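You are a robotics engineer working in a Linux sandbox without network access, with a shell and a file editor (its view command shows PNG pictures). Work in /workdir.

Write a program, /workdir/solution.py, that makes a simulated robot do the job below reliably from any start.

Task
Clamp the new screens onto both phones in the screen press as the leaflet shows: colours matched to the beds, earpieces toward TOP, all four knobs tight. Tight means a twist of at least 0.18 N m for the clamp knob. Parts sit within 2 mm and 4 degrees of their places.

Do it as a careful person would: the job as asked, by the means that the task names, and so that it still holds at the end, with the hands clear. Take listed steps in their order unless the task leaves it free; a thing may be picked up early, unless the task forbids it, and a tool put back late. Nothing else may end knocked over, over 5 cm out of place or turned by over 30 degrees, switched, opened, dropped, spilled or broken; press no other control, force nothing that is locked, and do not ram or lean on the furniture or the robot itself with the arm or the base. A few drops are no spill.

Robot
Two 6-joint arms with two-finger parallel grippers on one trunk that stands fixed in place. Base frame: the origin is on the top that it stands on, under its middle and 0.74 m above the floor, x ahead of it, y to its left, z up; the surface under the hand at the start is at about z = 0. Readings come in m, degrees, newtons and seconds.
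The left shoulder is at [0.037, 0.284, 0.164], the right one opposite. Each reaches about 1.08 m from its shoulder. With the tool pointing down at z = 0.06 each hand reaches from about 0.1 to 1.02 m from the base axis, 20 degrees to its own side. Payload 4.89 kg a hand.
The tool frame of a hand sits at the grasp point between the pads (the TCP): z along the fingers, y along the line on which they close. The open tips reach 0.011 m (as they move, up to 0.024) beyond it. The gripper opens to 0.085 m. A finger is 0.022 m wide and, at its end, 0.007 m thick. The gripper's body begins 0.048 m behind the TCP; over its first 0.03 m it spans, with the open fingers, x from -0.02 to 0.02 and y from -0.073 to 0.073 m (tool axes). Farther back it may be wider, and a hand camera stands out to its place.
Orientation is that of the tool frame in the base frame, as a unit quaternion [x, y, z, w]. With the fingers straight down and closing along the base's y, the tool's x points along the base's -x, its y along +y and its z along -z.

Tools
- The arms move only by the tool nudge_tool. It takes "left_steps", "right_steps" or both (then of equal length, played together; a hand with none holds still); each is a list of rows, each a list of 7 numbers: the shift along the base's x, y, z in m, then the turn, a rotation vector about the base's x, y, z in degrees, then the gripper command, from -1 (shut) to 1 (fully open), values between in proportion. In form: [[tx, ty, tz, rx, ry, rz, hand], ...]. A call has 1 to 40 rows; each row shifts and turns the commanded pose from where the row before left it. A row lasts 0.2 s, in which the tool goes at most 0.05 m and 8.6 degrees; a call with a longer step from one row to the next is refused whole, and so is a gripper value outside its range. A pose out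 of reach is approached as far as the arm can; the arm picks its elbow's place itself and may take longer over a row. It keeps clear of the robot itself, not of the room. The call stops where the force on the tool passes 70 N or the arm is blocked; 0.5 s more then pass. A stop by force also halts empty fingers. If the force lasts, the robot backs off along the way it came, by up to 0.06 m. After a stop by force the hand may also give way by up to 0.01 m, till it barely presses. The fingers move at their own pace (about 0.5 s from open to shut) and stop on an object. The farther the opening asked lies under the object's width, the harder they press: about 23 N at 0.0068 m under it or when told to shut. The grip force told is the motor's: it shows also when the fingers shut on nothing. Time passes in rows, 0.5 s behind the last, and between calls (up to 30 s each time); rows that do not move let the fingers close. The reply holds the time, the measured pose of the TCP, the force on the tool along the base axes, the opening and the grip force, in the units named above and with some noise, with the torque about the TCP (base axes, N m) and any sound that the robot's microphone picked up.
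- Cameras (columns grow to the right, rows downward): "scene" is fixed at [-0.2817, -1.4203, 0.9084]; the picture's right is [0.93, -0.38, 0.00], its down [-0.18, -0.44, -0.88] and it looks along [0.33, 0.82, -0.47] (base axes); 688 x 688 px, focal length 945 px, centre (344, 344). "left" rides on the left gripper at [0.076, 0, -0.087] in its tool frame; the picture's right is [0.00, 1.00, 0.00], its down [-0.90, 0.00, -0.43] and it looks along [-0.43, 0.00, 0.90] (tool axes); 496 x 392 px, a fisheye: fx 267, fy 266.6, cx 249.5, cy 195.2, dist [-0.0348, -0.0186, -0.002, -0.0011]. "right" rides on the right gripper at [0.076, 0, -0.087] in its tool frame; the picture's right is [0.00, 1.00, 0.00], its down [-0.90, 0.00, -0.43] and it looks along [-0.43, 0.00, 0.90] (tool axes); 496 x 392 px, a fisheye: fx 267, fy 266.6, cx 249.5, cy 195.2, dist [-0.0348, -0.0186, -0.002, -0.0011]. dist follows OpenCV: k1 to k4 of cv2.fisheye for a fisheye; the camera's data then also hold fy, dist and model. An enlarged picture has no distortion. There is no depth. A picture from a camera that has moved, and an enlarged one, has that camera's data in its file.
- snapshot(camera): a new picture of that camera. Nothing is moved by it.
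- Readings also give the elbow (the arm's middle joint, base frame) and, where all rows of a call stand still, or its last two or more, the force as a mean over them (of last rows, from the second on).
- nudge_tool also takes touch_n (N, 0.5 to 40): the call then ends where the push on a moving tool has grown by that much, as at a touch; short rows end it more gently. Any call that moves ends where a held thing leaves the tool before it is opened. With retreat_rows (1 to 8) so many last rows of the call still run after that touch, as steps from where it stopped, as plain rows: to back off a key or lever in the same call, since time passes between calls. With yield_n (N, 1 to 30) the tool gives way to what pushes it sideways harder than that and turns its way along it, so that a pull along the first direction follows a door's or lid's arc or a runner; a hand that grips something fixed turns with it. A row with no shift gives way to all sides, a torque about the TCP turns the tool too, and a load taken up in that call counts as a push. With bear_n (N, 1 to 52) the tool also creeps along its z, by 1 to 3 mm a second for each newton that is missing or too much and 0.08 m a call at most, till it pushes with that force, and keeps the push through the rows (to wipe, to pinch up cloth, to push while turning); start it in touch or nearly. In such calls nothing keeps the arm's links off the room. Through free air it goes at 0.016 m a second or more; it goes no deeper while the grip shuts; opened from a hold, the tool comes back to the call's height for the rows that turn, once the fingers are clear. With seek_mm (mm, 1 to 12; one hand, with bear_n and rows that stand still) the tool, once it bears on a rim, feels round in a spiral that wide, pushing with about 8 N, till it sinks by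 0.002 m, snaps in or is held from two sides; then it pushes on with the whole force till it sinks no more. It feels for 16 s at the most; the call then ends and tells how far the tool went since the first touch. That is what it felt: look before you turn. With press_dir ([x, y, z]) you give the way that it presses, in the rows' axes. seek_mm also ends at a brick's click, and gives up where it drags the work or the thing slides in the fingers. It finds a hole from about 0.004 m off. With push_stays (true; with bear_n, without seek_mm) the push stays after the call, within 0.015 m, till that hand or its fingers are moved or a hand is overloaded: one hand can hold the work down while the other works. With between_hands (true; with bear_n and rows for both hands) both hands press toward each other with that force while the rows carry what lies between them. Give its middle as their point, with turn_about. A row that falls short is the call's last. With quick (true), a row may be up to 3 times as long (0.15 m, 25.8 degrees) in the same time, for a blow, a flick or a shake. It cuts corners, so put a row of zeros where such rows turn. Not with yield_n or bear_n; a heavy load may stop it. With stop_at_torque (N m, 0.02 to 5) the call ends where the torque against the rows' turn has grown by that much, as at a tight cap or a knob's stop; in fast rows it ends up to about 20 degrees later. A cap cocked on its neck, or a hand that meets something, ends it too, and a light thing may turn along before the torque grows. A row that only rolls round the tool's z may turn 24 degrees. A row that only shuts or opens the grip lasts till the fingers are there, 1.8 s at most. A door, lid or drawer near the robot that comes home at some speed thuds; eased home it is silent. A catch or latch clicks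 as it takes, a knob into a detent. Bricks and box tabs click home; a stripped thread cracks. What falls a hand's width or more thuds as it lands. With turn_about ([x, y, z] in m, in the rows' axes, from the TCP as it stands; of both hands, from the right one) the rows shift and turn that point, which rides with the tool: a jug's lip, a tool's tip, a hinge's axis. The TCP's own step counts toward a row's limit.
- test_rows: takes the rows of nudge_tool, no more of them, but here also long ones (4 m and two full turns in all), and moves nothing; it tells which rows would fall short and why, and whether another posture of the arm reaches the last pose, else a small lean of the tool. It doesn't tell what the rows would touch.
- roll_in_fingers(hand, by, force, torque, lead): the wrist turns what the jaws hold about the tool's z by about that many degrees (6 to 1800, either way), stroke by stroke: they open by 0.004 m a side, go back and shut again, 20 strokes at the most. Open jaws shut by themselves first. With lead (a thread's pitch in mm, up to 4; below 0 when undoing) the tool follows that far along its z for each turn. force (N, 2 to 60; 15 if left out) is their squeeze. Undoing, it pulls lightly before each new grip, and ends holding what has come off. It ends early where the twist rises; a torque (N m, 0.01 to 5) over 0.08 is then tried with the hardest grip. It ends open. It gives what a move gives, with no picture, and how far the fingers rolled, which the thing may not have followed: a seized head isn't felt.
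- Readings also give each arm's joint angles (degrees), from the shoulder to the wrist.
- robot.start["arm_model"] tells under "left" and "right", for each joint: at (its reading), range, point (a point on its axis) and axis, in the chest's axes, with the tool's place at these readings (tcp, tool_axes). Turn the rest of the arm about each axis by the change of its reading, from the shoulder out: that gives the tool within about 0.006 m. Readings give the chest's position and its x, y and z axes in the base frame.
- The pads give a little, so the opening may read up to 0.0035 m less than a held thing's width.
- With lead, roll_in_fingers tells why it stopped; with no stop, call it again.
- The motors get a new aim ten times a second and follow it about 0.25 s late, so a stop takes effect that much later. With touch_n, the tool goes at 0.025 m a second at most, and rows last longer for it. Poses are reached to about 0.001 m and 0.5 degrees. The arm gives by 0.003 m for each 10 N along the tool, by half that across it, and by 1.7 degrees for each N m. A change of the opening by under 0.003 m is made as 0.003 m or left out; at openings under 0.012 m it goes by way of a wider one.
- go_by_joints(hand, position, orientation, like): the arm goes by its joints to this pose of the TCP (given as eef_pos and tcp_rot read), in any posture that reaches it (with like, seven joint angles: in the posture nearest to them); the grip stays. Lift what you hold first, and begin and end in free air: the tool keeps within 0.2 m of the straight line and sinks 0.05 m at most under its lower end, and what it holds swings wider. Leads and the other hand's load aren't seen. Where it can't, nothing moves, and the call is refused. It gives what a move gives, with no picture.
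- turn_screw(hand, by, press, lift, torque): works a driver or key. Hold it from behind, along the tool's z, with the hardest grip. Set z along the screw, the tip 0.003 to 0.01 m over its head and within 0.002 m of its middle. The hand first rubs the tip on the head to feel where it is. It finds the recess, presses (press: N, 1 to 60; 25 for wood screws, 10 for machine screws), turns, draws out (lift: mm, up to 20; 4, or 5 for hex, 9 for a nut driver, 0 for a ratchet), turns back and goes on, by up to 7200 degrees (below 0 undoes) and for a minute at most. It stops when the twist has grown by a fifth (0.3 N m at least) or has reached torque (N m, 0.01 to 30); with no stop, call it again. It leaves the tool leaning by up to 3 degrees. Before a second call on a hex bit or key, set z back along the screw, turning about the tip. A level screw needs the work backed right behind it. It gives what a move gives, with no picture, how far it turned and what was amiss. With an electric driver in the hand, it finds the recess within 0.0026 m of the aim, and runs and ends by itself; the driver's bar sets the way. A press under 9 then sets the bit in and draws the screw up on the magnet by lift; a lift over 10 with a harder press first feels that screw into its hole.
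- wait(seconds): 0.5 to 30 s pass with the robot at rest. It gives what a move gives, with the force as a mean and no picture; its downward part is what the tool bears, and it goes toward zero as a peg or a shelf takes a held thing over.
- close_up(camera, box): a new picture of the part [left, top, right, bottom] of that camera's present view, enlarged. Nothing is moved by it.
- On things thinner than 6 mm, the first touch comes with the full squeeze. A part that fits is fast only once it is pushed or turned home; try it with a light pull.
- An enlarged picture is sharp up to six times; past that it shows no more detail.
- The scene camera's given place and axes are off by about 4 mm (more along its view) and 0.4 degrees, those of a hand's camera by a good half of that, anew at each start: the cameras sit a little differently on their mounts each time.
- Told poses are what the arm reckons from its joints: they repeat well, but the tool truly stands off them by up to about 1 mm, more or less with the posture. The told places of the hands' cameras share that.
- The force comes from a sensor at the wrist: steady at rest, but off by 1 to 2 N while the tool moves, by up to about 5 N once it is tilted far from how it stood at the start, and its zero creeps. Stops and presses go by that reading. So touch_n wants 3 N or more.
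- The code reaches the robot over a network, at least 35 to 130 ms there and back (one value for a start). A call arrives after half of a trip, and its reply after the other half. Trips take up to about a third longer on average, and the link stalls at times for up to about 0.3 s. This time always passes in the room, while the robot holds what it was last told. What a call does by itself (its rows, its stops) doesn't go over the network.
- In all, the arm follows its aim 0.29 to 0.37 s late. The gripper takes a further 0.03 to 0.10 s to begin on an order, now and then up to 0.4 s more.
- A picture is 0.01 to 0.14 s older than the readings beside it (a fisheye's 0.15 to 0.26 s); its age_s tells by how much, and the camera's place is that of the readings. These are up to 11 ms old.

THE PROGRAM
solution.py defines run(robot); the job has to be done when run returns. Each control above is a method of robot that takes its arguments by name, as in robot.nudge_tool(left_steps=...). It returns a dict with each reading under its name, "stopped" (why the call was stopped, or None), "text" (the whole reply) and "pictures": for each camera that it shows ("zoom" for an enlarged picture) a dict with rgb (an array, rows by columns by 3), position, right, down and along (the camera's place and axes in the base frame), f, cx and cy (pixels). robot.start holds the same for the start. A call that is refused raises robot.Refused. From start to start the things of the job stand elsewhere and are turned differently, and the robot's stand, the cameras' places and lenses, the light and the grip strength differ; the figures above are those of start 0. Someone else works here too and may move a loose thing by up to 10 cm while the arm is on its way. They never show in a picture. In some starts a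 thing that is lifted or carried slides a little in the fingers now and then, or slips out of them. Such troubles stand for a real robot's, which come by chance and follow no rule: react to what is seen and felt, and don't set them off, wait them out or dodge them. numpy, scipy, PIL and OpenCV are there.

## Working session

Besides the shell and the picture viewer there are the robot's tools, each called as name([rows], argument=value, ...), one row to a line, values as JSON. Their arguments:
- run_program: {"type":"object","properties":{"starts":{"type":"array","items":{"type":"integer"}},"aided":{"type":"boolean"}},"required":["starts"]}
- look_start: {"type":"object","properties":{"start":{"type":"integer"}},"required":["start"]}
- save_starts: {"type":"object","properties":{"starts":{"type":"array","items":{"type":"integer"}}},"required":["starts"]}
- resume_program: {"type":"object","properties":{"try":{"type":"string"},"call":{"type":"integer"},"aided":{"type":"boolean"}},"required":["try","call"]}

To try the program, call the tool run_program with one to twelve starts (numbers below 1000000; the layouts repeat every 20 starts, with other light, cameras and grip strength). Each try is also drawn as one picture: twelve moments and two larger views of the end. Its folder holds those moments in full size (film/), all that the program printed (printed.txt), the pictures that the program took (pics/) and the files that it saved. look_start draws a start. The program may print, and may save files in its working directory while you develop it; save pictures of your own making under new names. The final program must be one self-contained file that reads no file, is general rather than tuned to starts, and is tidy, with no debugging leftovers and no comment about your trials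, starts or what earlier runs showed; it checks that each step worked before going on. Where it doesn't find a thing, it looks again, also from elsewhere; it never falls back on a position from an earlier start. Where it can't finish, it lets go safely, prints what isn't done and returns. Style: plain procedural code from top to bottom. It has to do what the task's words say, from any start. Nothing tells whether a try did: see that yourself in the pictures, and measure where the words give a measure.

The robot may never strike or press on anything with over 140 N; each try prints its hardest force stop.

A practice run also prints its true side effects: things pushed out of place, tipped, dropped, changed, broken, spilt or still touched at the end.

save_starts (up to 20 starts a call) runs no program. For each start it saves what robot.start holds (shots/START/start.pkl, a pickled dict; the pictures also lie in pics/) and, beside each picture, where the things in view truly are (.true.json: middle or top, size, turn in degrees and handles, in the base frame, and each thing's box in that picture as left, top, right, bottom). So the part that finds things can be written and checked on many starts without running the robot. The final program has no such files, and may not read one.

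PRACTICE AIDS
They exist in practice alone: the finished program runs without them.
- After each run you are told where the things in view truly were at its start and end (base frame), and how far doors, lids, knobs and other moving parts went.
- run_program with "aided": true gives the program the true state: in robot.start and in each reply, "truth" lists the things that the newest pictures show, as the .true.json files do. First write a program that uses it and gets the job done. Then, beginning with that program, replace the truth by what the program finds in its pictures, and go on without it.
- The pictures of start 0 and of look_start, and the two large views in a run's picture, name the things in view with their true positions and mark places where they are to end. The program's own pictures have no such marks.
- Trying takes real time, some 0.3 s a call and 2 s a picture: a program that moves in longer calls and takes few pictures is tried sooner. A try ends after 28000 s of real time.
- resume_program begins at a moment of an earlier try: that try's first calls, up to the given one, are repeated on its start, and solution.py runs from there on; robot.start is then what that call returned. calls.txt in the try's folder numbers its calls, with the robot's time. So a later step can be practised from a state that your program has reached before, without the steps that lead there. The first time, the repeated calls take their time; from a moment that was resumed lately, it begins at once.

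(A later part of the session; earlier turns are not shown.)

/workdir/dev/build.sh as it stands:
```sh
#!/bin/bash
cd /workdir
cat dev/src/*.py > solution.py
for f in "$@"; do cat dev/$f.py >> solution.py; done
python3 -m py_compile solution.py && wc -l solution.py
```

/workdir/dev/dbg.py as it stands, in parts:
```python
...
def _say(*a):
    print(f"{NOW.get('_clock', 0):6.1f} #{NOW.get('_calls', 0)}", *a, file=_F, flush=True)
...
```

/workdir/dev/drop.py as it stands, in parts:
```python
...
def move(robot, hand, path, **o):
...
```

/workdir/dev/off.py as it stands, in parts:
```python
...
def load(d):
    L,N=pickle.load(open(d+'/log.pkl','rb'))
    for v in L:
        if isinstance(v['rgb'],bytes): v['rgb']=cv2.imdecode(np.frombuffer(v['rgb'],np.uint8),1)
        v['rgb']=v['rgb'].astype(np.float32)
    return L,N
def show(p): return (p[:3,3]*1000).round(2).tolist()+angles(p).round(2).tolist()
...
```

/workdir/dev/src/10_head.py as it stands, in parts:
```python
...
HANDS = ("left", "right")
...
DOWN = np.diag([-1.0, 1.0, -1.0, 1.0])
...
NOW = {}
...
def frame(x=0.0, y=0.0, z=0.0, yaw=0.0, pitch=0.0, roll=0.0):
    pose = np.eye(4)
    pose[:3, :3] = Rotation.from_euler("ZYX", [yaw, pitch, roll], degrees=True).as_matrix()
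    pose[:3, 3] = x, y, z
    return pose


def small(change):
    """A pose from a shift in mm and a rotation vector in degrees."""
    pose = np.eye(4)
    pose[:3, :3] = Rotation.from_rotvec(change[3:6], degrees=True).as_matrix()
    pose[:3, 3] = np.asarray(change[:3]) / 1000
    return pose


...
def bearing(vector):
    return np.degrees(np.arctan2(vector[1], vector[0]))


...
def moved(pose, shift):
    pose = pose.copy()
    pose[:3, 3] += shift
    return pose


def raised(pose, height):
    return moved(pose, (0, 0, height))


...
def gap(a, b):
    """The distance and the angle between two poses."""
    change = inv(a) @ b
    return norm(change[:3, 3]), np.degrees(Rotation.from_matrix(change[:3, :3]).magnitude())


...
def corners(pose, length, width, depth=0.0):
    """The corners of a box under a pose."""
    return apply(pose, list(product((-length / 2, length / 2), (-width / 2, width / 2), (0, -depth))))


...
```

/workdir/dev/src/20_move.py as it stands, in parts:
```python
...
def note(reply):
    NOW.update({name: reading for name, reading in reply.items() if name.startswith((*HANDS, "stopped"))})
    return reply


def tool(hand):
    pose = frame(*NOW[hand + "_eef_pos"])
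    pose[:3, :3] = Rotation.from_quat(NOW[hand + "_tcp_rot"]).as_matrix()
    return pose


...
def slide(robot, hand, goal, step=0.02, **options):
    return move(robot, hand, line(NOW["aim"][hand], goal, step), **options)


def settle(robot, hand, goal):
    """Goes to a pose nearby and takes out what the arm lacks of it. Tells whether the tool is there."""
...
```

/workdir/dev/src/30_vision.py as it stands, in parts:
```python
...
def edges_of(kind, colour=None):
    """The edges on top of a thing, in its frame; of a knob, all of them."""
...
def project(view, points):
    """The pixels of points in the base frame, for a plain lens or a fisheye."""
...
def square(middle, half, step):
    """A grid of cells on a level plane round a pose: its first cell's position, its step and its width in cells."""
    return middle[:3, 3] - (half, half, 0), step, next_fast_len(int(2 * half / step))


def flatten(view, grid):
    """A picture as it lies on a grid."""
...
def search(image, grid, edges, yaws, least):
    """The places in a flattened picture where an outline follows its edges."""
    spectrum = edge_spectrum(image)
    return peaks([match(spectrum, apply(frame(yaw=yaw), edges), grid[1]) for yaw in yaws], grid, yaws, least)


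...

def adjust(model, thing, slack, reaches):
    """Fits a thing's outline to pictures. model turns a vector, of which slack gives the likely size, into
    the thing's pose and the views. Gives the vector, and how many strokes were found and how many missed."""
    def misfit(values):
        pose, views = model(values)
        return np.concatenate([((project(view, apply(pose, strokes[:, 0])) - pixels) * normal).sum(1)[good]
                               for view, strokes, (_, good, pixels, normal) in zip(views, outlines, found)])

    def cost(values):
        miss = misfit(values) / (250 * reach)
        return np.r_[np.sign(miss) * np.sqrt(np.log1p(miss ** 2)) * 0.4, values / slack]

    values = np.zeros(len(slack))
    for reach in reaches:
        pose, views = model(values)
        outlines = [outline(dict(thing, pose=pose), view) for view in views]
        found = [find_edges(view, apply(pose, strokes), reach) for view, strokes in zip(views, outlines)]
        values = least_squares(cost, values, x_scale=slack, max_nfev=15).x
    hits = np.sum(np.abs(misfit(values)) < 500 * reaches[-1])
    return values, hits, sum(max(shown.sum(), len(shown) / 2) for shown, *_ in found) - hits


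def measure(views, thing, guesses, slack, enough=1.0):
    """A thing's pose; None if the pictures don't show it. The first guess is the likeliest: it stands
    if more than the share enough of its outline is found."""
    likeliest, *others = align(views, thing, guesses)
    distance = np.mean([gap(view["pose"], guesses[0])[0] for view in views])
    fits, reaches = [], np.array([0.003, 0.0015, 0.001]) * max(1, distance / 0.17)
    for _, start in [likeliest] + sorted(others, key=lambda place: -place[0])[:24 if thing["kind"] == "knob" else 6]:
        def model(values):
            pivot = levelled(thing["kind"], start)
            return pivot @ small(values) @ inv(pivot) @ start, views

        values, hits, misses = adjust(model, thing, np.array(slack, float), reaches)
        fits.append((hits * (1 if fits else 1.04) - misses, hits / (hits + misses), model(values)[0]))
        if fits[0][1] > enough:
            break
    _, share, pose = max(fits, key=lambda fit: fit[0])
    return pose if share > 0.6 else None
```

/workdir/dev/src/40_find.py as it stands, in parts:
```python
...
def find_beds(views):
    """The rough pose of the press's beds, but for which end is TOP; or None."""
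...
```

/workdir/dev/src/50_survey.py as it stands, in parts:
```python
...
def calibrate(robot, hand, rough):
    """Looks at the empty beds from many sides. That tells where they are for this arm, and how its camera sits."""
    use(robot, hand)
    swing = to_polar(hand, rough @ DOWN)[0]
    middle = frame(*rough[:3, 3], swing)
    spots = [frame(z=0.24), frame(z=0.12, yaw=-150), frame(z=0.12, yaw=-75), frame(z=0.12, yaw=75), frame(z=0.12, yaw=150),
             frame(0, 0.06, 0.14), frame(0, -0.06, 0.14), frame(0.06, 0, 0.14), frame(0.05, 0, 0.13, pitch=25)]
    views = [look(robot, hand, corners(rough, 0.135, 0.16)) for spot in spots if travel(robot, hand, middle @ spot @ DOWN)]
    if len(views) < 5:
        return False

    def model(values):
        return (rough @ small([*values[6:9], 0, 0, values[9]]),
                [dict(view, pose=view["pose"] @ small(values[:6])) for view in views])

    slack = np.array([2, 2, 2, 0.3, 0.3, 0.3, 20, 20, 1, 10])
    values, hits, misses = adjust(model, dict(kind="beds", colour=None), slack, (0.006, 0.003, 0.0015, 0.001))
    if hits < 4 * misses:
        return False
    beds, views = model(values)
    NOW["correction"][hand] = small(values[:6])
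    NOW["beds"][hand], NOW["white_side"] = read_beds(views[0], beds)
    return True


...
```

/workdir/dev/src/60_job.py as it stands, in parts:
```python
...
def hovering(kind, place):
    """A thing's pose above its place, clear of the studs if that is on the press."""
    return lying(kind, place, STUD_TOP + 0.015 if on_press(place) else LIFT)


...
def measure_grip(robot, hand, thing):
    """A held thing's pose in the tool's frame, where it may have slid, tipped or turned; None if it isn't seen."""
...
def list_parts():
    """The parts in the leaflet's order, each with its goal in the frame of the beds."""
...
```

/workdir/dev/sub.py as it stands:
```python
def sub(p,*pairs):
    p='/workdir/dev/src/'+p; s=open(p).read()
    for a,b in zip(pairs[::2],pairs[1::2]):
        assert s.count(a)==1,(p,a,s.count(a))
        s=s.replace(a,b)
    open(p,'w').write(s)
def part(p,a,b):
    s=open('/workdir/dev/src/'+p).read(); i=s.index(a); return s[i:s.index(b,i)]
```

```bash
cd /workdir; python3 - <<'E'
import sys; sys.path.insert(0,'dev')
from sub import *
sub('30_vision.py','''def adjust(model, thing, slack, reaches):
    """Fits a thing's outline to pictures. model turns a vector, of which slack gives the likely size, into
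    the thing's pose and the views. Gives the vector, and how many strokes were found and how many missed."""''','''def adjust(model, values, thing, slack, reaches):
    """Fits a thing's outline to pictures. model turns some values, of which slack gives the likely size, into
    the thing's pose and the views. Gives better values, and how many strokes were found and how many missed."""''',
'''    values = np.zeros(len(slack))
    for reach in reaches:''','''    for reach in reaches:''',
'adjust(model, thing, np.array(slack, float), reaches)','adjust(model, np.zeros(6), thing, np.array(slack, float), reaches)')
sub('50_survey.py',part('50_survey.py','    if len(views) < 5:','    if hits < 4 * misses'),'''    grid, yaws = square(rough, 0.12, 0.001), bearing(rough[:, 0]) + np.arange(-5, 6)
    matches = [search(flatten(view, grid), grid, edges_of("beds"), yaws, 0.4)[:1] for view in views]
    if sum(map(len, matches)) < 5:
        return False

    def model(values):
        return (rough @ small([*values[6:9], 0, 0, values[9]]),
                [dict(view, pose=view["pose"] @ small(values[:6])) for view in views])

    def mismatch(values):
        beds, corrected = model(values)
        misses = [project(new, corners(beds, 0.1, 0.1)) - project(old, corners(pose, 0.1, 0.1))
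                  for new, old, found in zip(corrected, views, matches) for _, pose in found]
        return np.r_[np.ravel(misses) / 10, values / slack]

    slack = np.array([2, 2, 2, 0.3, 0.3, 0.3, 20, 20, 1, 10])
    values = least_squares(mismatch, np.zeros(10), loss="soft_l1", x_scale=slack).x
    values, hits, misses = adjust(model, values, dict(kind="beds", colour=None), slack, (0.003, 0.0015, 0.001))
''')
E
cat > dev/t45.py <<'E'
from off import *
import off
from multiprocessing import Pool
def one(d):
    L,N=load(d); out=d[5:]
    S=[v for v in L if v['tag']=='survey'][:16]
    for v in S: v['aim']=frame(*(v['tool']@DOWN@frame(0.095))[:2,3])
    rough0=find_beds(S)
    groups=[]
    for i,v in enumerate(L):
        if v['tag']=='calibrate':
            if L[i-1]['tag']!='calibrate' or L[i-1]['hand']!=v['hand']: groups.append([])
            groups[-1].append(v)
    rng=np.random.default_rng(1)
    for G in groups[:2]:
      for trial in range(2):
        hand=G[0]['hand']; err=small(np.r_[rng.normal(0,3,3),rng.normal(0,.3,3)]*trial); rough=rough0@small(np.array([*rng.normal(0,3,2),0,0,0,rng.normal(0,1)])*trial)
        it=iter([dict(v,pose=v['pose']@err) for v in G]); n=[len(G)]
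        def travel(*a): n[0]-=1; return n[0]>=0
        off.use=lambda *a:None; off.travel=travel; off.look=lambda *a: next(it)
        NOW.update(base=N['base'],beds={},correction={h:np.eye(4) for h in HANDS}); t0=time.time()
        r=calibrate(None,hand,rough)
        out+=f"\n   {hand[0]} {r} {time.time()-t0:.1f}s "+(f"{np.round(show(NOW['beds'][hand]),1)[:4]} {np.round(show(err@NOW['correction'][hand]),1)} was {np.round(show(N['correction'][hand]),1)}" if r else '')
    return out
with Pool(2) as p:
    for r in p.imap(one,sys.argv[1:]): print(r,flush=True)
E
python3 dev/t45.py runs/037_start1{75,69,23,74}; sed -n '/CHOOSE pad/,/grip v60/p' runs/037_start169/dbg.txt | head -6; sed -n 321,325p runs/037_start169/calls.txt
```

```text
037_start175
   r True 0.7s [368.7 134.5  16.6  -0. ] [-0.4  2.8  2.7 -0.2  0.3 -0.3] was [ 0.1  3.2  3.  -0.1  0.1 -0.2]
   r True 0.6s [368.7 134.5  16.6  -0. ] [-0.3  2.7  2.7 -0.2  0.2 -0.3] was [ 0.1  3.2  3.  -0.1  0.1 -0.2]
   l True 1.9s [368.  135.   16.3  -0.1] [-2.3 -0.2  2.5  0.   0.  -0.4] was [0. 0. 0. 0. 0. 0.]
   l True 0.7s [368.  135.   16.3  -0.1] [-2.3 -0.1  2.5  0.   0.  -0.4] was [0. 0. 0. 0. 0. 0.]
037_start169
   r True 0.8s [318.1 -15.2  15.8   0.1] [ 0.2 -1.3 -0.8 -0.1  0.  -0. ] was [ 0.2 -1.3 -0.8 -0.1  0.  -0. ]
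   r True 2.0s [318.1 -15.2  15.8   0.1] [ 0.2 -1.3 -0.8 -0.1  0.  -0. ] was [ 0.2 -1.3 -0.8 -0.1  0.  -0. ]
   l True 0.7s [318.1 -15.   16.3  -0. ] [ 2.5 -2.8  0.7 -0.1 -0.3 -0.1] was [ 2.5 -2.8  0.7 -0.1 -0.3 -0.1]
   l True 0.7s [318.1 -15.   16.3  -0. ] [ 2.5 -2.8  0.7 -0.1 -0.3 -0.1] was [ 2.5 -2.8  0.7 -0.1 -0.3 -0.1]
037_start123
   r True 0.7s [267.5 -15.2  15.9   0.1] [-1.8  1.6 -2.7 -0.  -0.2  0.2] was [-1.8  1.6 -2.7 -0.  -0.2  0.2]
   r True 0.7s [267.5 -15.2  15.9   0.1] [-1.8  1.6 -2.7 -0.  -0.2  0.2] was [-1.8  1.6 -2.7 -0.  -0.2  0.2]
   l True 0.9s [268.3 -14.7  15.8   0. ] [-0.3  2.5  0.6 -0.  -0.   0. ] was [-0.3  2.5  0.5 -0.  -0.   0. ]
   l True 1.3s [268.3 -14.7  15.7   0. ] [-0.3  2.6  0.6 -0.  -0.1  0. ] was [-0.3  2.5  0.5 -0.  -0.   0. ]
037_start174
   r True 0.8s [367.8 135.7  16.8   0. ] [-1.   2.4  1.1  0.1  0.   0.2] was [-1.   2.4  1.1  0.1  0.   0.2]
   r True 0.6s [367.8 135.7  16.8   0. ] [-1.   2.4  1.1  0.1 -0.   0.2] was [-1.   2.4  1.1  0.1  0.   0.2]
   l True 0.7s [368.  134.8  16.1  -0. ] [ 1.   0.9  1.3  0.  -0.   0. ] was [ 1.   0.9  1.3  0.  -0.   0. ]
   l True 1.1s [368.  134.8  16.1  -0. ] [ 1.   0.9  1.3  0.  -0.   0. ] was [ 1.   0.9  1.3  0.  -0.   0. ]
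 485.5 #303 CHOOSE pad None [308.5 156.5 16.0 16.0 0.0 0.0] ('left', '[0.0 0.0 14.0 -0.0 0.0 0.0]', '[318.1 31.0 31.3 -0.0 0.0 0.0]') cpu 17
 494.3 #309  sight v59 ('[308.4 160.2 14.9 14.9 0.0 -0.3]', 'rel', '[0.9 3.6 -1.1 -1.1 0.0 -0.3]') ((228, 0.99), (230, 1.0))
 506.8 #318     nudge_tool {'touch_n': 5} [0.3083, 0.1608, 0.029] 0.0688 [-0.1, 0.6, 0.1] 
 510.5 #320  pick True 0.0568
 514.1 #323  grip v60 [-0.8 1.0 0.6 -0.0 -0.4 0.8] ((94, 0.91), (94, 0.91))
 645.3 #405 CHOOSE pad None [151.1 -24.9 4.6 90.3 -0.1 -0.2] ('left', '[0.0 0.0 15.4 180.0 0.0 0.0]', '[318.1 31.0 31.3 180.0 0.0 0.0]') cpu 23
321 510.6 s test_rows
322 514.1 s nudge_tool
323 514.1 s close_up
324 516.0 s nudge_tool
325 517.3 s nudge_tool
```

```bash
cd /workdir; cat > dev/exp5.py <<'E'

def _run(robot):
    N = _pickle.load(open('/workdir/runs/037_start169/log.pkl', 'rb'))[1]
    NOW.update({k: v for k, v in N.items() if not k.startswith('_')})
    NOW.update({k: v for k, v in N['_states'][301].items() if not k.startswith('_')})
    note(robot.start)
    hand = 'left'
    NOW.update(aim={h: tool(h) for h in HANDS}, opening=dict(left=0, right=NOW['right_grip_width']), working=hand, span=0.057)
    thing = dict(kind='pad', colour=None)
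    place = NOW['beds'][hand] @ list_parts()[4]['goal']
    NOW['grip'] = inv(frame(z=0.014) @ DOWN)
    above = hovering('pad', place)
    NOW['grip'] = measure_grip(robot, hand, thing)
    for method in ('circle', 'seek', 'circle2'):
        for x, y, a in ((0, 0, 0), (1, 0, 0), (-1.2, 0, 0), (0, 1.2, 0), (0.7, -0.8, 0), (-0.8, 0.8, 0.4), (0, 0, -0.6)):
            seated = place @ small([x, y, 0, 0, 0, a]) @ inv(NOW['grip'])
            settle(robot, hand, raised(seated, 0.028))
            slide(robot, hand, raised(NOW["aim"][hand], -0.031), 0.002, touch_n=4)
            h0, t0 = 1000 * (tool(hand)[2, 3] - seated[2, 3]), NOW['_clock']
            if h0 > 3:
                if method == 'seek':
                    move(robot, hand, [NOW["aim"][hand]] * 6, bear_n=4, seek_mm=3, press_dir=[0, 0, -1])
                else:
                    R = 0.0012 if method == 'circle' else 0.002
                    path = [moved(NOW['aim'][hand], R * np.sin(np.pi * k / 37) ** .5 * np.array([np.cos(k * np.pi / 5), np.sin(k * np.pi / 5), 0])) for k in range(1, 37)]
                    move(robot, hand, path + [NOW['aim'][hand]], bear_n=3, press_dir=[0, 0, -1])
            _say('RES', method, (x, y, a), round(h0, 1), '->', ((tool(hand) @ NOW['grip'] - place)[:3, 3] * 1000).round(1), round(NOW['_clock'] - t0, 1), NOW[hand + '_ft_force'])
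            slide(robot, hand, above @ inv(NOW["grip"]), 0.008)
            NOW['grip'] = measure_grip(robot, hand, thing)
E
dev/build.sh dbg exp5
```

```text
1498 solution.py
```

resume_program(try="037_start169", call=323, aided=true)

```text
start 169: the program ran to its end; ended at 887 s after 160 calls; force stops 0; side effects: sp phone white is still touched; sp screen white is still touched; sp pad white is still touched; picture: runs/038_start169/film.png
truly, at the start (base frame, m): white phone body middle [0.157, 0.12, 0.015], turned -75.0 degrees; white phone screen middle [0.135, 0.205, 0.012], turned -75.0 degrees; rubber pad middle [0.308, 0.16, 0.013], turned -75.0 degrees; pressure plate middle [0.286, 0.245, 0.014], turned -75.0 degrees; clamp bar middle [0.287, 0.37, 0.005], turned 84.0 degrees; black phone body middle [0.191, -0.157, 0.015], turned -91.0 degrees; black phone screen middle [0.189, -0.245, 0.012], turned -91.0 degrees; rubber pad middle [0.346, -0.159, 0.013], turned -91.0 degrees; pressure plate middle [0.345, -0.247, 0.014], turned -91.0 degrees; clamp bar middle [0.236, -0.377, 0.005], turned -89.0 degrees; clamp knob middle [0.273, 0.454, 0.01], turned 132.0 degrees; clamp knob middle [0.46, 0.277, 0.01], turned -80.0 degrees; clamp knob middle [0.396, -0.338, 0.01], turned 87.0 degrees; clamp knob middle [0.514, -0.306, 0.01], turned -134.0 degrees; press leaflet middle [0.567, 0.0, 0.133], turned -91.0 degrees; red phone middle [0.346, -0.73, 0.029], turned -90.0 degrees
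truly, at the end (base frame, m): white phone body middle [0.319, 0.031, 0.07], turned -90.0 degrees; white phone screen middle [0.32, 0.03, 0.076], turned -90.0 degrees; rubber pad middle [0.32, 0.03, 0.079], turned -90.0 degrees; pressure plate middle [0.286, 0.245, 0.014], turned -75.0 degrees; clamp bar middle [0.287, 0.37, 0.005], turned 84.0 degrees; black phone body middle [0.318, -0.062, 0.02], turned -90.0 degrees; black phone screen middle [0.318, -0.061, 0.025], turned -90.0 degrees; rubber pad middle [0.346, -0.159, 0.013], turned -91.0 degrees; pressure plate middle [0.345, -0.247, 0.014], turned -91.0 degrees; clamp bar middle [0.236, -0.377, 0.005], turned -89.0 degrees; clamp knob middle [0.273, 0.454, 0.01], turned 132.0 degrees; clamp knob middle [0.46, 0.277, 0.01], turned -80.0 degrees; clamp knob middle [0.396, -0.338, 0.01], turned 87.0 degrees; clamp knob middle [0.514, -0.306, 0.01], turned -134.0 degrees; ribbed screen rest middle [0.222, 0.182, 0.006], turned -75.0 degrees; press leaflet middle [0.567, 0.0, 0.133], turned -91.0 degrees
```

```bash
cd /workdir; grep -v "touch_n" $(ls -d runs/*_start169 | tail -1)/dbg.txt | cut -c1-230
```

```text
   0.0 #1  grip v0 [-0.9 0.3 0.2 -0.0 -0.7 0.8] ((96, 0.91), (96, 0.91))
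 525.3 #7 RES circle (0, 0, 0) 0.0 -> [-0.3  0.2  0. ] 0.0 [-1.0, 0.0, 0.0]
 527.9 #9  grip v1 [0.0 -0.1 0.2 0.0 -0.1 0.3] ((94, 0.91), (94, 0.91))
 546.6 #16     nudge_tool {'bear_n': 3, 'press_dir': [0, 0, -1]} [0.3194, 0.0311, 0.0511] 0.0568 [-3.7, 2.6, 1.2] 
 546.6 #16 RES circle (1, 0, 0) 9.5 -> [0.2 0.1 6.2] 8.5 [-3.7, 2.6, 1.2]
 548.9 #18  grip v2 [-0.1 -0.0 -0.1 0.0 0.2 0.2] ((100, 0.93), (100, 0.93))
 567.9 #25     nudge_tool {'bear_n': 3, 'press_dir': [0, 0, -1]} [0.3182, 0.0314, 0.0448] 0.0568 [-0.6, 0.5, 3.6] 
 567.9 #25 RES circle (-1.2, 0, 0) 7.7 -> [-1.   0.3 -0.2] 8.5 [-0.6, 0.5, 3.6]
 570.4 #27  grip v3 [0.0 -0.0 -0.0 -0.0 0.0 0.1] ((106, 0.96), (106, 0.96))
 580.4 #32 RES circle (0, 1.2, 0) -0.1 -> [ 0.   0.8 -0.1] 0.0 [-0.2, -0.3, 0.7]
 582.9 #34  grip v4 [0.0 -0.0 0.3 0.0 -0.5 0.4] ((92, 0.9), (92, 0.9))
 596.2 #37     nudge_tool {'bear_n': 3, 'press_dir': [0, 0, -1]} [0.3194, 0.031, 0.0512] 0.0568 [-2.4, 4.6, 1.3] 
 596.2 #37 RES circle (0.7, -0.8, 0) 10.1 -> [ 0.2 -0.2  6.5] 8.5 [-2.4, 4.6, 1.3]
 598.6 #39  grip v5 [-0.1 0.0 -0.2 -0.0 0.5 -0.2] ((104, 0.95), (104, 0.95))
 605.9 #42 RES circle (-0.8, 0.8, 0.4) 0.1 -> [-0.4  0.6  0.1] 0.0 [-0.2, -0.3, 0.8]
 608.4 #44  grip v6 [0.0 0.1 -0.0 -0.0 -0.0 -0.0] ((100, 0.93), (100, 0.93))
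 624.6 #49     nudge_tool {'bear_n': 3, 'press_dir': [0, 0, -1]} [0.319, 0.031, 0.045] 0.0568 [-0.6, 3.5, 2.2] 
 624.6 #49 RES circle (0, 0, -0.6) 9.1 -> [-0.2 -0.1  0.1] 8.6 [-0.6, 3.5, 2.2]
 627.1 #51  grip v7 [0.0 -0.0 0.2 -0.0 -0.4 0.1] ((96, 0.91), (96, 0.91))
 654.5 #57     nudge_tool {'bear_n': 4, 'seek_mm': 3, 'press_dir': [0, 0, -1]} [0.3184, 0.0318, 0.0448] 0.0576 [-1.5, -3.9, 4.2] 
 654.5 #57 RES seek (0, 0, 0) 7.3 -> [-0.8  0.5  0.1] 18.4 [-1.5, -3.9, 4.2]
 657.0 #59  grip v8 [0.9 -0.7 0.7 -2.6 15.2 -0.2] ((12, 0.55), (66, 0.78))
 676.8 #66     nudge_tool {'bear_n': 4, 'seek_mm': 3, 'press_dir': [0, 0, -1]} [0.3151, 0.0313, 0.0445] 0.0572 [-1.1, 0.1, 0.1] stopped in row 8 (left hand): it sank and bears again, or is held from two sides; the commanded pose i
 676.8 #66 RES seek (1, 0, 0) 5.3 -> [-0.2 -0.4  0.8] 8.8 [-1.1, 0.1, 0.1]
 679.3 #68  grip v9 [-1.1 0.4 0.2 1.2 -1.8 -1.1] ((60, 0.76), (70, 0.8))
 690.7 #74 RES seek (-1.2, 0, 0) 1.3 -> [-1.5  0.2  1.3] 0.0 [-0.5, -0.2, -0.9]
 693.2 #76  grip v10 [-0.0 0.2 0.0 0.3 -0.8 -1.3] ((96, 0.91), (96, 0.91))
 703.5 #79     nudge_tool {'bear_n': 4, 'seek_mm': 3, 'press_dir': [0, 0, -1]} [0.3153, 0.0311, 0.0439] 0.0572 [-0.7, -0.1, 0.0] stopped in row 8 (left hand): it sank and bears again, or is held from two sides; the commanded pose 
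 703.5 #79 RES seek (0, 1.2, 0) 10.0 -> [-1.4  0.3  0.4] 5.3 [-0.7, -0.1, 0.0]
 706.0 #81  grip v11 [0.0 0.3 0.0 0.1 -0.8 -1.0] ((108, 0.97), (108, 0.97))
 721.4 #88     nudge_tool {'bear_n': 4, 'seek_mm': 3, 'press_dir': [0, 0, -1]} [0.3151, 0.0308, 0.0432] 0.0572 [-0.8, 0.7, -0.5] stopped in row 8 (left hand): it sank and bears again, or is held from two sides; the commanded pose 
 721.4 #88 RES seek (0.7, -0.8, 0) 10.6 -> [-1.8  0.4 -0.3] 5.3 [-0.8, 0.7, -0.5]
 723.9 #90  grip v12 [-0.0 0.1 -0.0 0.1 -1.2 -0.0] ((110, 0.97), (110, 0.97))
 738.4 #97     nudge_tool {'bear_n': 4, 'seek_mm': 3, 'press_dir': [0, 0, -1]} [0.3159, 0.0306, 0.0431] 0.0572 [-0.7, 0.5, 0.2] stopped in row 8 (left hand): it sank and bears again, or is held from two sides; the commanded pose i
 738.4 #97 RES seek (-0.8, 0.8, 0.4) 16.2 -> [-1.3  0.3 -0.4] 4.8 [-0.7, 0.5, 0.2]
 740.9 #99  grip v13 [-0.0 -0.0 -0.0 0.2 -1.0 0.1] ((112, 0.98), (112, 0.98))
 750.1 #102     nudge_tool {'bear_n': 4, 'seek_mm': 3, 'press_dir': [0, 0, -1]} [0.3161, 0.031, 0.0431] 0.0572 [-1.0, 0.6, 0.0] stopped in row 8 (left hand): it sank and bears again, or is held from two sides; the commanded pose i
 750.1 #102 RES seek (0, 0, -0.6) 19.0 -> [-1.2  0.7 -0.5] 5.2 [-1.0, 0.6, 0.0]
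 752.6 #104  grip v14 [0.0 0.0 -0.0 -0.1 -0.4 0.1] ((110, 0.97), (110, 0.97))
 765.2 #107     nudge_tool {'bear_n': 3, 'press_dir': [0, 0, -1]} [0.3167, 0.0302, 0.0456] 0.0572 [-3.3, 1.9, -1.1] 
 765.2 #107 RES circle2 (0, 0, 0) 18.4 -> [-0.7 -0.1  2. ] 8.5 [-3.3, 1.9, -1.1]
 767.5 #109  grip v15 [-0.0 -0.0 -0.0 0.1 -0.2 0.0] ((108, 0.97), (108, 0.97))
 785.3 #116     nudge_tool {'bear_n': 3, 'press_dir': [0, 0, -1]} [0.3173, 0.0304, 0.0523] 0.0572 [-3.7, 0.2, 0.6] 
 785.3 #116 RES circle2 (1, 0, 0) 18.0 -> [-0.2  0.1  8.7] 8.5 [-3.7, 0.2, 0.6]
 787.7 #118  grip v16 [0.0 -0.0 0.0 0.0 -0.5 -0.0] ((110, 0.97), (110, 0.97))
 805.8 #125     nudge_tool {'bear_n': 3, 'press_dir': [0, 0, -1]} [0.3167, 0.0302, 0.0434] 0.0572 [-0.8, 0.5, 1.5] 
 805.8 #125 RES circle2 (-1.2, 0, 0) 14.9 -> [-0.8 -0.2 -0.2] 8.5 [-0.8, 0.5, 1.5]
 808.3 #127  grip v17 [0.0 -0.0 0.0 0.0 0.0 -0.0] ((108, 0.97), (108, 0.97))
 826.9 #134     nudge_tool {'bear_n': 3, 'press_dir': [0, 0, -1]} [0.3169, 0.0311, 0.0434] 0.0572 [-2.1, -2.7, 1.2] 
 826.9 #134 RES circle2 (0, 1.2, 0) 10.5 -> [-0.7  0.7 -0.2] 8.5 [-2.1, -2.7, 1.2]
 829.4 #136  grip v18 [-0.0 0.0 -0.0 -0.0 -0.1 0.1] ((106, 0.96), (106, 0.96))
 847.3 #143     nudge_tool {'bear_n': 3, 'press_dir': [0, 0, -1]} [0.3174, 0.0299, 0.0523] 0.0572 [-5.0, 2.5, 2.6] 
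 847.3 #143 RES circle2 (0.7, -0.8, 0) 17.4 -> [-0.3 -0.5  8.7] 8.5 [-5.0, 2.5, 2.6]
 849.6 #145  grip v19 [0.0 -0.0 -0.0 0.1 -0.5 0.0] ((108, 0.97), (108, 0.97))
 867.9 #152     nudge_tool {'bear_n': 3, 'press_dir': [0, 0, -1]} [0.317, 0.031, 0.0436] 0.0572 [-0.7, -0.7, 0.3] 
 867.9 #152 RES circle2 (-0.8, 0.8, 0.4) 15.5 -> [-0.7  0.6 -0.1] 8.5 [-0.7, -0.7, 0.3]
 870.4 #154  grip v20 [-0.0 -0.0 0.0 0.0 0.1 -0.0] ((108, 0.97), (108, 0.97))
 884.5 #158     nudge_tool {'bear_n': 3, 'press_dir': [0, 0, -1]} [0.3167, 0.0307, 0.0486] 0.0572 [-3.3, 1.5, 0.4] 
 884.5 #158 RES circle2 (0, 0, -0.6) 16.8 -> [-0.9  0.3  5. ] 8.5 [-3.3, 1.5, 0.4]
 886.9 #160  grip v21 [0.0 0.0 -0.0 0.0 -0.2 -0.1] ((110, 0.97), (110, 0.97))
 886.9 #160 END tests None cpu 4
```

```bash
cd /workdir; python3 - <<'E'
s=open('dev/exp5.py').read()
a=s.index("    for method in")
s=s[:a]+'''    force = lambda: np.array(NOW[hand + '_ft_force'])
    for method in ('steer', 'yield2', 'yield1'):
        for x, y, a in ((0.5, 0, 0), (1.2, 0, 0), (-1.7, 0, 0), (0, 1.9, 0), (0.7, -0.8, 0), (-1.5, 1.5, 0.4), (0, 0, -0.8), (0, -1.5, 0)):
            seated = place @ small([x, y, 0, 0, 0, a]) @ inv(NOW['grip'])
            settle(robot, hand, raised(seated, 0.028))
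            free = force()
            slide(robot, hand, raised(NOW["aim"][hand], -0.031), 0.002, touch_n=4)
            high = lambda: 1000 * (tool(hand)[2, 3] - seated[2, 3])
            h0, t0, log = high(), NOW['_clock'], []
            if method == 'steer':
                for _ in range(5):
                    if high() < 3: break
                    slide(robot, hand, raised(NOW["aim"][hand], -0.0015))
                    push = force() - free
                    log.append((round(high(), 1), push.round(1).tolist()))
                    push[2] = 0
                    slide(robot, hand, moved(raised(NOW["aim"][hand], 0.003), 0.0006 * push / max(norm(push), 1)))
                    slide(robot, hand, raised(NOW["aim"][hand], -high() / 1000 - 0.003), 0.002, touch_n=4)
            elif h0 > 3:
                slide(robot, hand, raised(NOW["aim"][hand], -high() / 1000 - 0.002), 0.001, touch_n=5, yield_n=int(method[-1]))
            NOW['aim'][hand] = tool(hand)
            _say('RES', method, (x, y, a), round(h0, 1), '->', ((tool(hand) @ NOW['grip'] - place)[:3, 3] * 1000).round(1), round(gap(tool(hand) @ NOW['grip'], place)[1], 1), round(NOW['_clock'] - t0, 1), log)
            slide(robot, hand, above @ inv(NOW["grip"]), 0.008)
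            NOW['grip'] = measure_grip(robot, hand, thing)
'''
open('dev/exp5.py','w').write(s)
E
dev/build.sh dbg exp5
```

```text
1506 solution.py
```

resume_program(try="037_start169", call=323, aided=true)

```text
start 169: the program ran to its end; ended at 933 s after 272 calls; force stops 0; side effects: sp screen white is still touched; sp pad white is still touched; picture: runs/039_start169/film.png
truly, at the start (base frame, m): white phone body middle [0.157, 0.12, 0.015], turned -75.0 degrees; white phone screen middle [0.135, 0.205, 0.012], turned -75.0 degrees; rubber pad middle [0.308, 0.16, 0.013], turned -75.0 degrees; pressure plate middle [0.286, 0.245, 0.014], turned -75.0 degrees; clamp bar middle [0.287, 0.37, 0.005], turned 84.0 degrees; black phone body middle [0.191, -0.157, 0.015], turned -91.0 degrees; black phone screen middle [0.189, -0.245, 0.012], turned -91.0 degrees; rubber pad middle [0.346, -0.159, 0.013], turned -91.0 degrees; pressure plate middle [0.345, -0.247, 0.014], turned -91.0 degrees; clamp bar middle [0.236, -0.377, 0.005], turned -89.0 degrees; clamp knob middle [0.273, 0.454, 0.01], turned 132.0 degrees; clamp knob middle [0.46, 0.277, 0.01], turned -80.0 degrees; clamp knob middle [0.396, -0.338, 0.01], turned 87.0 degrees; clamp knob middle [0.514, -0.306, 0.01], turned -134.0 degrees; press leaflet middle [0.567, 0.0, 0.133], turned -91.0 degrees; red phone middle [0.346, -0.73, 0.029], turned -90.0 degrees
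truly, at the end (base frame, m): white phone body middle [0.318, 0.031, 0.02], turned -90.0 degrees; white phone screen middle [0.319, 0.03, 0.076], turned -89.0 degrees; rubber pad middle [0.319, 0.031, 0.079], turned -90.0 degrees; pressure plate middle [0.286, 0.245, 0.014], turned -75.0 degrees; clamp bar middle [0.287, 0.37, 0.005], turned 84.0 degrees; black phone body middle [0.318, -0.062, 0.02], turned -90.0 degrees; black phone screen middle [0.318, -0.061, 0.025], turned -90.0 degrees; rubber pad middle [0.346, -0.159, 0.013], turned -91.0 degrees; pressure plate middle [0.345, -0.247, 0.014], turned -91.0 degrees; clamp bar middle [0.236, -0.377, 0.005], turned -89.0 degrees; clamp knob middle [0.46, 0.277, 0.01], turned -80.0 degrees; clamp knob middle [0.396, -0.338, 0.01], turned 87.0 degrees; clamp knob middle [0.514, -0.306, 0.01], turned -134.0 degrees; ribbed screen rest middle [0.222, 0.182, 0.006], turned -75.0 degrees; press leaflet middle [0.567, 0.0, 0.133], turned -91.0 degrees; ribbed screen rest middle [0.268, -0.202, 0.006], turned -91.0 degrees
```

```bash
cd /workdir; grep -v "touch_n': 4" $(ls -d runs/*_start169 | tail -1)/dbg.txt | cut -c1-230 | sed 's/np.float64//g'
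```

```text
   0.0 #1  grip v0 [-0.9 0.3 0.2 -0.0 -0.7 0.8] ((98, 0.92), (98, 0.92))
 533.2 #13 RES steer (0.5, 0, 0) 6.9 -> [-0.4  0.3  0.2] 0.3 8.6 [((6.6), [-0.9, 0.7, 2.4]), ((6.2), [-1.1, 0.8, 2.5])]
 535.7 #15  grip v1 [-0.0 -0.1 0.1 -0.0 0.1 0.3] ((98, 0.92), (98, 0.92))
 560.1 #31 RES steer (1.2, 0, 0) 10.1 -> [-0.7  0.4 -0. ] 0.2 16.7 [((8.5), [-0.1, -0.4, -0.4]), ((6.6), [-1.3, -0.2, 2.5]), ((5.8), [-1.4, -0.5, 2.2]), ((5.8), [-0.7, 0.2, 2.9])]
 562.6 #33  grip v2 [-0.0 0.0 0.0 -0.0 -0.0 0.2] ((100, 0.93), (100, 0.93))
 577.8 #42 RES steer (-1.7, 0, 0) 4.8 -> [-1.2  0.7  0.1] 0.2 4.4 [((4.8), [2.4, -0.1, 2.1])]
 580.3 #44  grip v3 [0.0 -0.1 0.0 -0.0 0.0 0.0] ((100, 0.93), (100, 0.93))
 611.2 #65 RES steer (0, 1.9, 0) 9.9 -> [-1.   0.9 -0. ] 0.0 20.7 [((9.4), [-2.4, -2.7, 3.4]), ((7.8), [0.2, 0.0, 0.5]), ((8.9), [-1.1, -1.1, 3.2]), ((4.3), [-0.4, 0.0, 0.5]), ((4.
 613.7 #67  grip v4 [0.0 0.0 0.3 0.0 -0.3 0.2] ((90, 0.89), (90, 0.89))
 633.8 #80 RES steer (0.7, -0.8, 0) 10.6 -> [-0.8  0.2  0.1] 0.4 12.6 [((10.2), [-1.5, 0.2, 3.7]), ((9.9), [-1.3, 0.2, 2.8]), ((9.3), [-0.1, 2.5, 2.3])]
 636.3 #82  grip v5 [-0.0 -0.1 0.0 -0.0 0.0 0.3] ((90, 0.89), (90, 0.89))
 655.3 #94 RES steer (-1.5, 1.5, 0.4) 6.3 -> [-0.9  0.5  0.3] 0.6 8.4 [((6.0), [0.0, -1.4, 2.6]), ((4.5), [2.8, -1.1, 2.0])]
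 657.8 #96  grip v6 [-0.0 0.0 -0.0 0.0 0.0 0.3] ((98, 0.92), (98, 0.92))
 688.0 #117 RES steer (0, 0, -0.8) 8.8 -> [-0.5  0.2  5.9] 1.0 19.8 [((7.2), [-0.2, 0.5, 0.9]), ((5.8), [0.0, -0.7, 2.3]), ((5.9), [-0.1, 0.4, 2.9]), ((6.0), [0.2, 0.8, 3.1]), ((6.
 690.4 #119  grip v7 [0.0 -0.1 0.0 0.0 0.1 0.4] ((90, 0.89), (90, 0.89))
 717.1 #137 RES steer (0, -1.5, 0) 6.6 -> [-0.6  0.4  0.4] 0.2 16.3 [((6.3), [-0.8, 0.5, 2.4]), ((6.2), [-1.2, 1.0, 3.7]), ((5.8), [0.0, 3.7, 2.3]), ((5.7), [-0.1, 1.3, 1.5])]
 719.7 #139  grip v8 [0.0 0.0 0.1 -0.0 -0.3 0.1] ((76, 0.83), (78, 0.84))
 731.4 #146     nudge_tool {'touch_n': 5, 'yield_n': 2} [0.319, 0.0313, 0.0535] 0.0568 [-1.8, 0.6, 0.1] stopped in row 5 (left hand): touch | 
 731.4 #146 RES yield2 (0.5, 0, 0) 10.0 -> [-0.2 -0.2  9. ] 0.1 1.4 []
 733.8 #148  grip v9 [-0.1 -0.0 -0.2 0.0 0.2 -0.2] ((96, 0.91), (96, 0.91))
 745.3 #155     nudge_tool {'touch_n': 5, 'yield_n': 2} [0.3193, 0.0316, 0.0537] 0.0568 [-1.9, 0.2, 0.1] stopped in row 4 (left hand): touch | 
 745.3 #155 RES yield2 (1.2, 0, 0) 9.1 -> [0.1 0.1 9. ] 0.4 1.3 []
 747.6 #157  grip v10 [-0.0 -0.0 0.1 0.0 -0.1 0.1] ((104, 0.95), (104, 0.95))
 757.8 #162     nudge_tool {'touch_n': 5, 'yield_n': 2} [0.3179, 0.0318, 0.0468] 0.0568 [1.1, 0.6, -1.4] stopped in row 9 (left hand): touch | 
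 757.8 #162 RES yield2 (-1.7, 0, 0) 8.3 -> [-1.4  0.3  2.2] 0.2 2.4 []
 760.1 #164  grip v11 [0.1 0.0 -0.1 -0.0 0.1 -0.1] ((94, 0.91), (94, 0.91))
 772.0 #171     nudge_tool {'touch_n': 5, 'yield_n': 2} [0.3185, 0.0323, 0.051] 0.0568 [-1.0, 0.0, -1.0] stopped in row 5 (left hand): touch | 
 772.0 #171 RES yield2 (0, 1.9, 0) 7.9 -> [-0.6  0.8  6.3] 0.5 1.6 []
 774.4 #173  grip v12 [-0.1 -0.0 0.0 0.0 -0.1 -0.1] ((104, 0.95), (104, 0.95))
 784.5 #179     nudge_tool {'touch_n': 5, 'yield_n': 2} [0.3192, 0.0312, 0.0536] 0.0568 [-1.2, 0.3, 0.0] stopped in row 4 (left hand): touch | 
 784.5 #179 RES yield2 (0.7, -0.8, 0) 9.5 -> [-0.1 -0.2  9. ] 0.2 1.3 []
 786.9 #181  grip v13 [0.0 0.1 -0.1 0.0 0.0 -0.1] ((106, 0.96), (106, 0.96))
 797.0 #186     nudge_tool {'touch_n': 5, 'yield_n': 2} [0.318, 0.0324, 0.0463] 0.0568 [0.6, 0.0, -1.4] stopped in row 8 (left hand): touch | 
 797.0 #186 RES yield2 (-1.5, 1.5, 0.4) 5.6 -> [-1.2  1.   1.6] 0.3 2.1 []
 799.5 #188  grip v14 [-0.0 -0.1 0.1 -0.0 -0.0 0.2] ((100, 0.93), (100, 0.93))
 811.1 #195     nudge_tool {'touch_n': 5, 'yield_n': 2} [0.3191, 0.0315, 0.0533] 0.0568 [-0.6, 0.7, -0.8] stopped in row 5 (left hand): touch | 
 811.1 #195 RES yield2 (0, 0, -0.8) 9.6 -> [-0.1  0.1  8.7] 1.0 1.5 []
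 813.4 #197  grip v15 [0.0 0.1 -0.0 0.1 -0.3 -0.2] ((108, 0.97), (108, 0.97))
 824.9 #204     nudge_tool {'touch_n': 5, 'yield_n': 2} [0.3196, 0.0304, 0.0545] 0.0568 [-0.5, 1.2, 0.2] stopped in row 4 (left hand): touch | 
 824.9 #204 RES yield2 (0, -1.5, 0) 10.0 -> [ 0.3 -0.9  9.9] 0.2 1.3 []
 827.0 #206  grip v16 [0.0 -0.1 0.2 0.0 -0.3 0.3] ((106, 0.96), (106, 0.96))
 838.4 #213     nudge_tool {'touch_n': 5, 'yield_n': 1} [0.3191, 0.0317, 0.0527] 0.0568 [-1.2, 1.0, -0.4] stopped in row 4 (left hand): touch | 
 838.4 #213 RES yield1 (0.5, 0, 0) 8.8 -> [-0.3  0.2  8.3] 0.1 1.1 []
 840.8 #215  grip v17 [-0.0 0.1 -0.3 -0.1 0.4 -0.4] ((88, 0.88), (88, 0.88))
 852.2 #222     nudge_tool {'touch_n': 5, 'yield_n': 1} [0.3201, 0.0309, 0.0541] 0.0568 [-1.2, 0.4, 0.0] stopped in row 4 (left hand): touch | 
 852.2 #222 RES yield1 (1.2, 0, 0) 10.6 -> [ 0.8 -0.4  9.4] 0.3 1.3 []
 854.5 #224  grip v18 [0.0 -0.0 0.1 0.1 -0.3 -0.2] ((98, 0.92), (98, 0.92))
 862.9 #227     nudge_tool {'touch_n': 5, 'yield_n': 1} [0.3182, 0.0318, 0.0444] 0.0568 [0.1, 0.2, 0.4] 
 862.9 #227 RES yield1 (-1.7, 0, 0) 8.4 -> [-1.2  0.5 -0.2] 0.1 3.3 []
 865.5 #229  grip v19 [0.0 -0.0 0.2 0.0 -0.3 0.4] ((104, 0.95), (104, 0.95))
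 874.6 #234     nudge_tool {'touch_n': 5, 'yield_n': 1} [0.3195, 0.0326, 0.0526] 0.0572 [-0.2, -0.1, -1.2] stopped in row 5 (left hand): touch | 
 874.6 #234 RES yield1 (0, 1.9, 0) 9.7 -> [0.2 1.2 8.2] 0.5 1.5 []
 877.0 #236  grip v20 [-0.0 -0.0 0.1 -0.0 -0.8 0.5] ((106, 0.96), (106, 0.96))
 888.6 #243     nudge_tool {'touch_n': 5, 'yield_n': 1} [0.32, 0.0313, 0.0539] 0.0568 [-1.1, 0.9, 0.4] stopped in row 5 (left hand): touch | 
 888.6 #243 RES yield1 (0.7, -0.8, 0) 10.0 -> [ 0.5 -0.2  9.6] 0.5 1.4 []
 891.0 #245  grip v21 [-0.0 -0.0 -0.2 -0.0 0.3 -0.6] ((104, 0.95), (104, 0.95))
 902.8 #252     nudge_tool {'touch_n': 5, 'yield_n': 1} [0.3189, 0.0318, 0.0503] 0.0568 [0.0, 0.1, -0.2] stopped in row 4 (left hand): touch | 
 902.8 #252 RES yield1 (-1.5, 1.5, 0.4) 7.0 -> [-0.7  0.4  5.8] 0.4 1.4 []
 905.1 #254  grip v22 [0.0 0.1 -0.0 0.0 -0.1 -0.3] ((100, 0.93), (100, 0.93))
 916.6 #261     nudge_tool {'touch_n': 5, 'yield_n': 1} [0.3197, 0.0313, 0.0527] 0.0568 [-0.4, 0.6, -0.4] stopped in row 4 (left hand): touch | 
 916.6 #261 RES yield1 (0, 0, -0.8) 9.0 -> [0.2 0.1 8.2] 0.6 1.2 []
 919.0 #263  grip v23 [-0.0 0.0 -0.0 -0.1 -0.0 -0.0] ((104, 0.95), (104, 0.95))
 930.4 #270     nudge_tool {'touch_n': 5, 'yield_n': 1} [0.3196, 0.0294, 0.0549] 0.0572 [0.4, 0.7, 0.7] stopped in row 4 (left hand): touch | 
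 930.4 #270 RES yield1 (0, -1.5, 0) 10.6 -> [-0.  -1.9 10.4] 0.3 1.4 []
 932.5 #272  grip v24 [0.0 -0.0 0.0 0.1 0.0 -0.0] ((98, 0.92), (98, 0.92))
 932.5 #272 END tests None cpu 4
```

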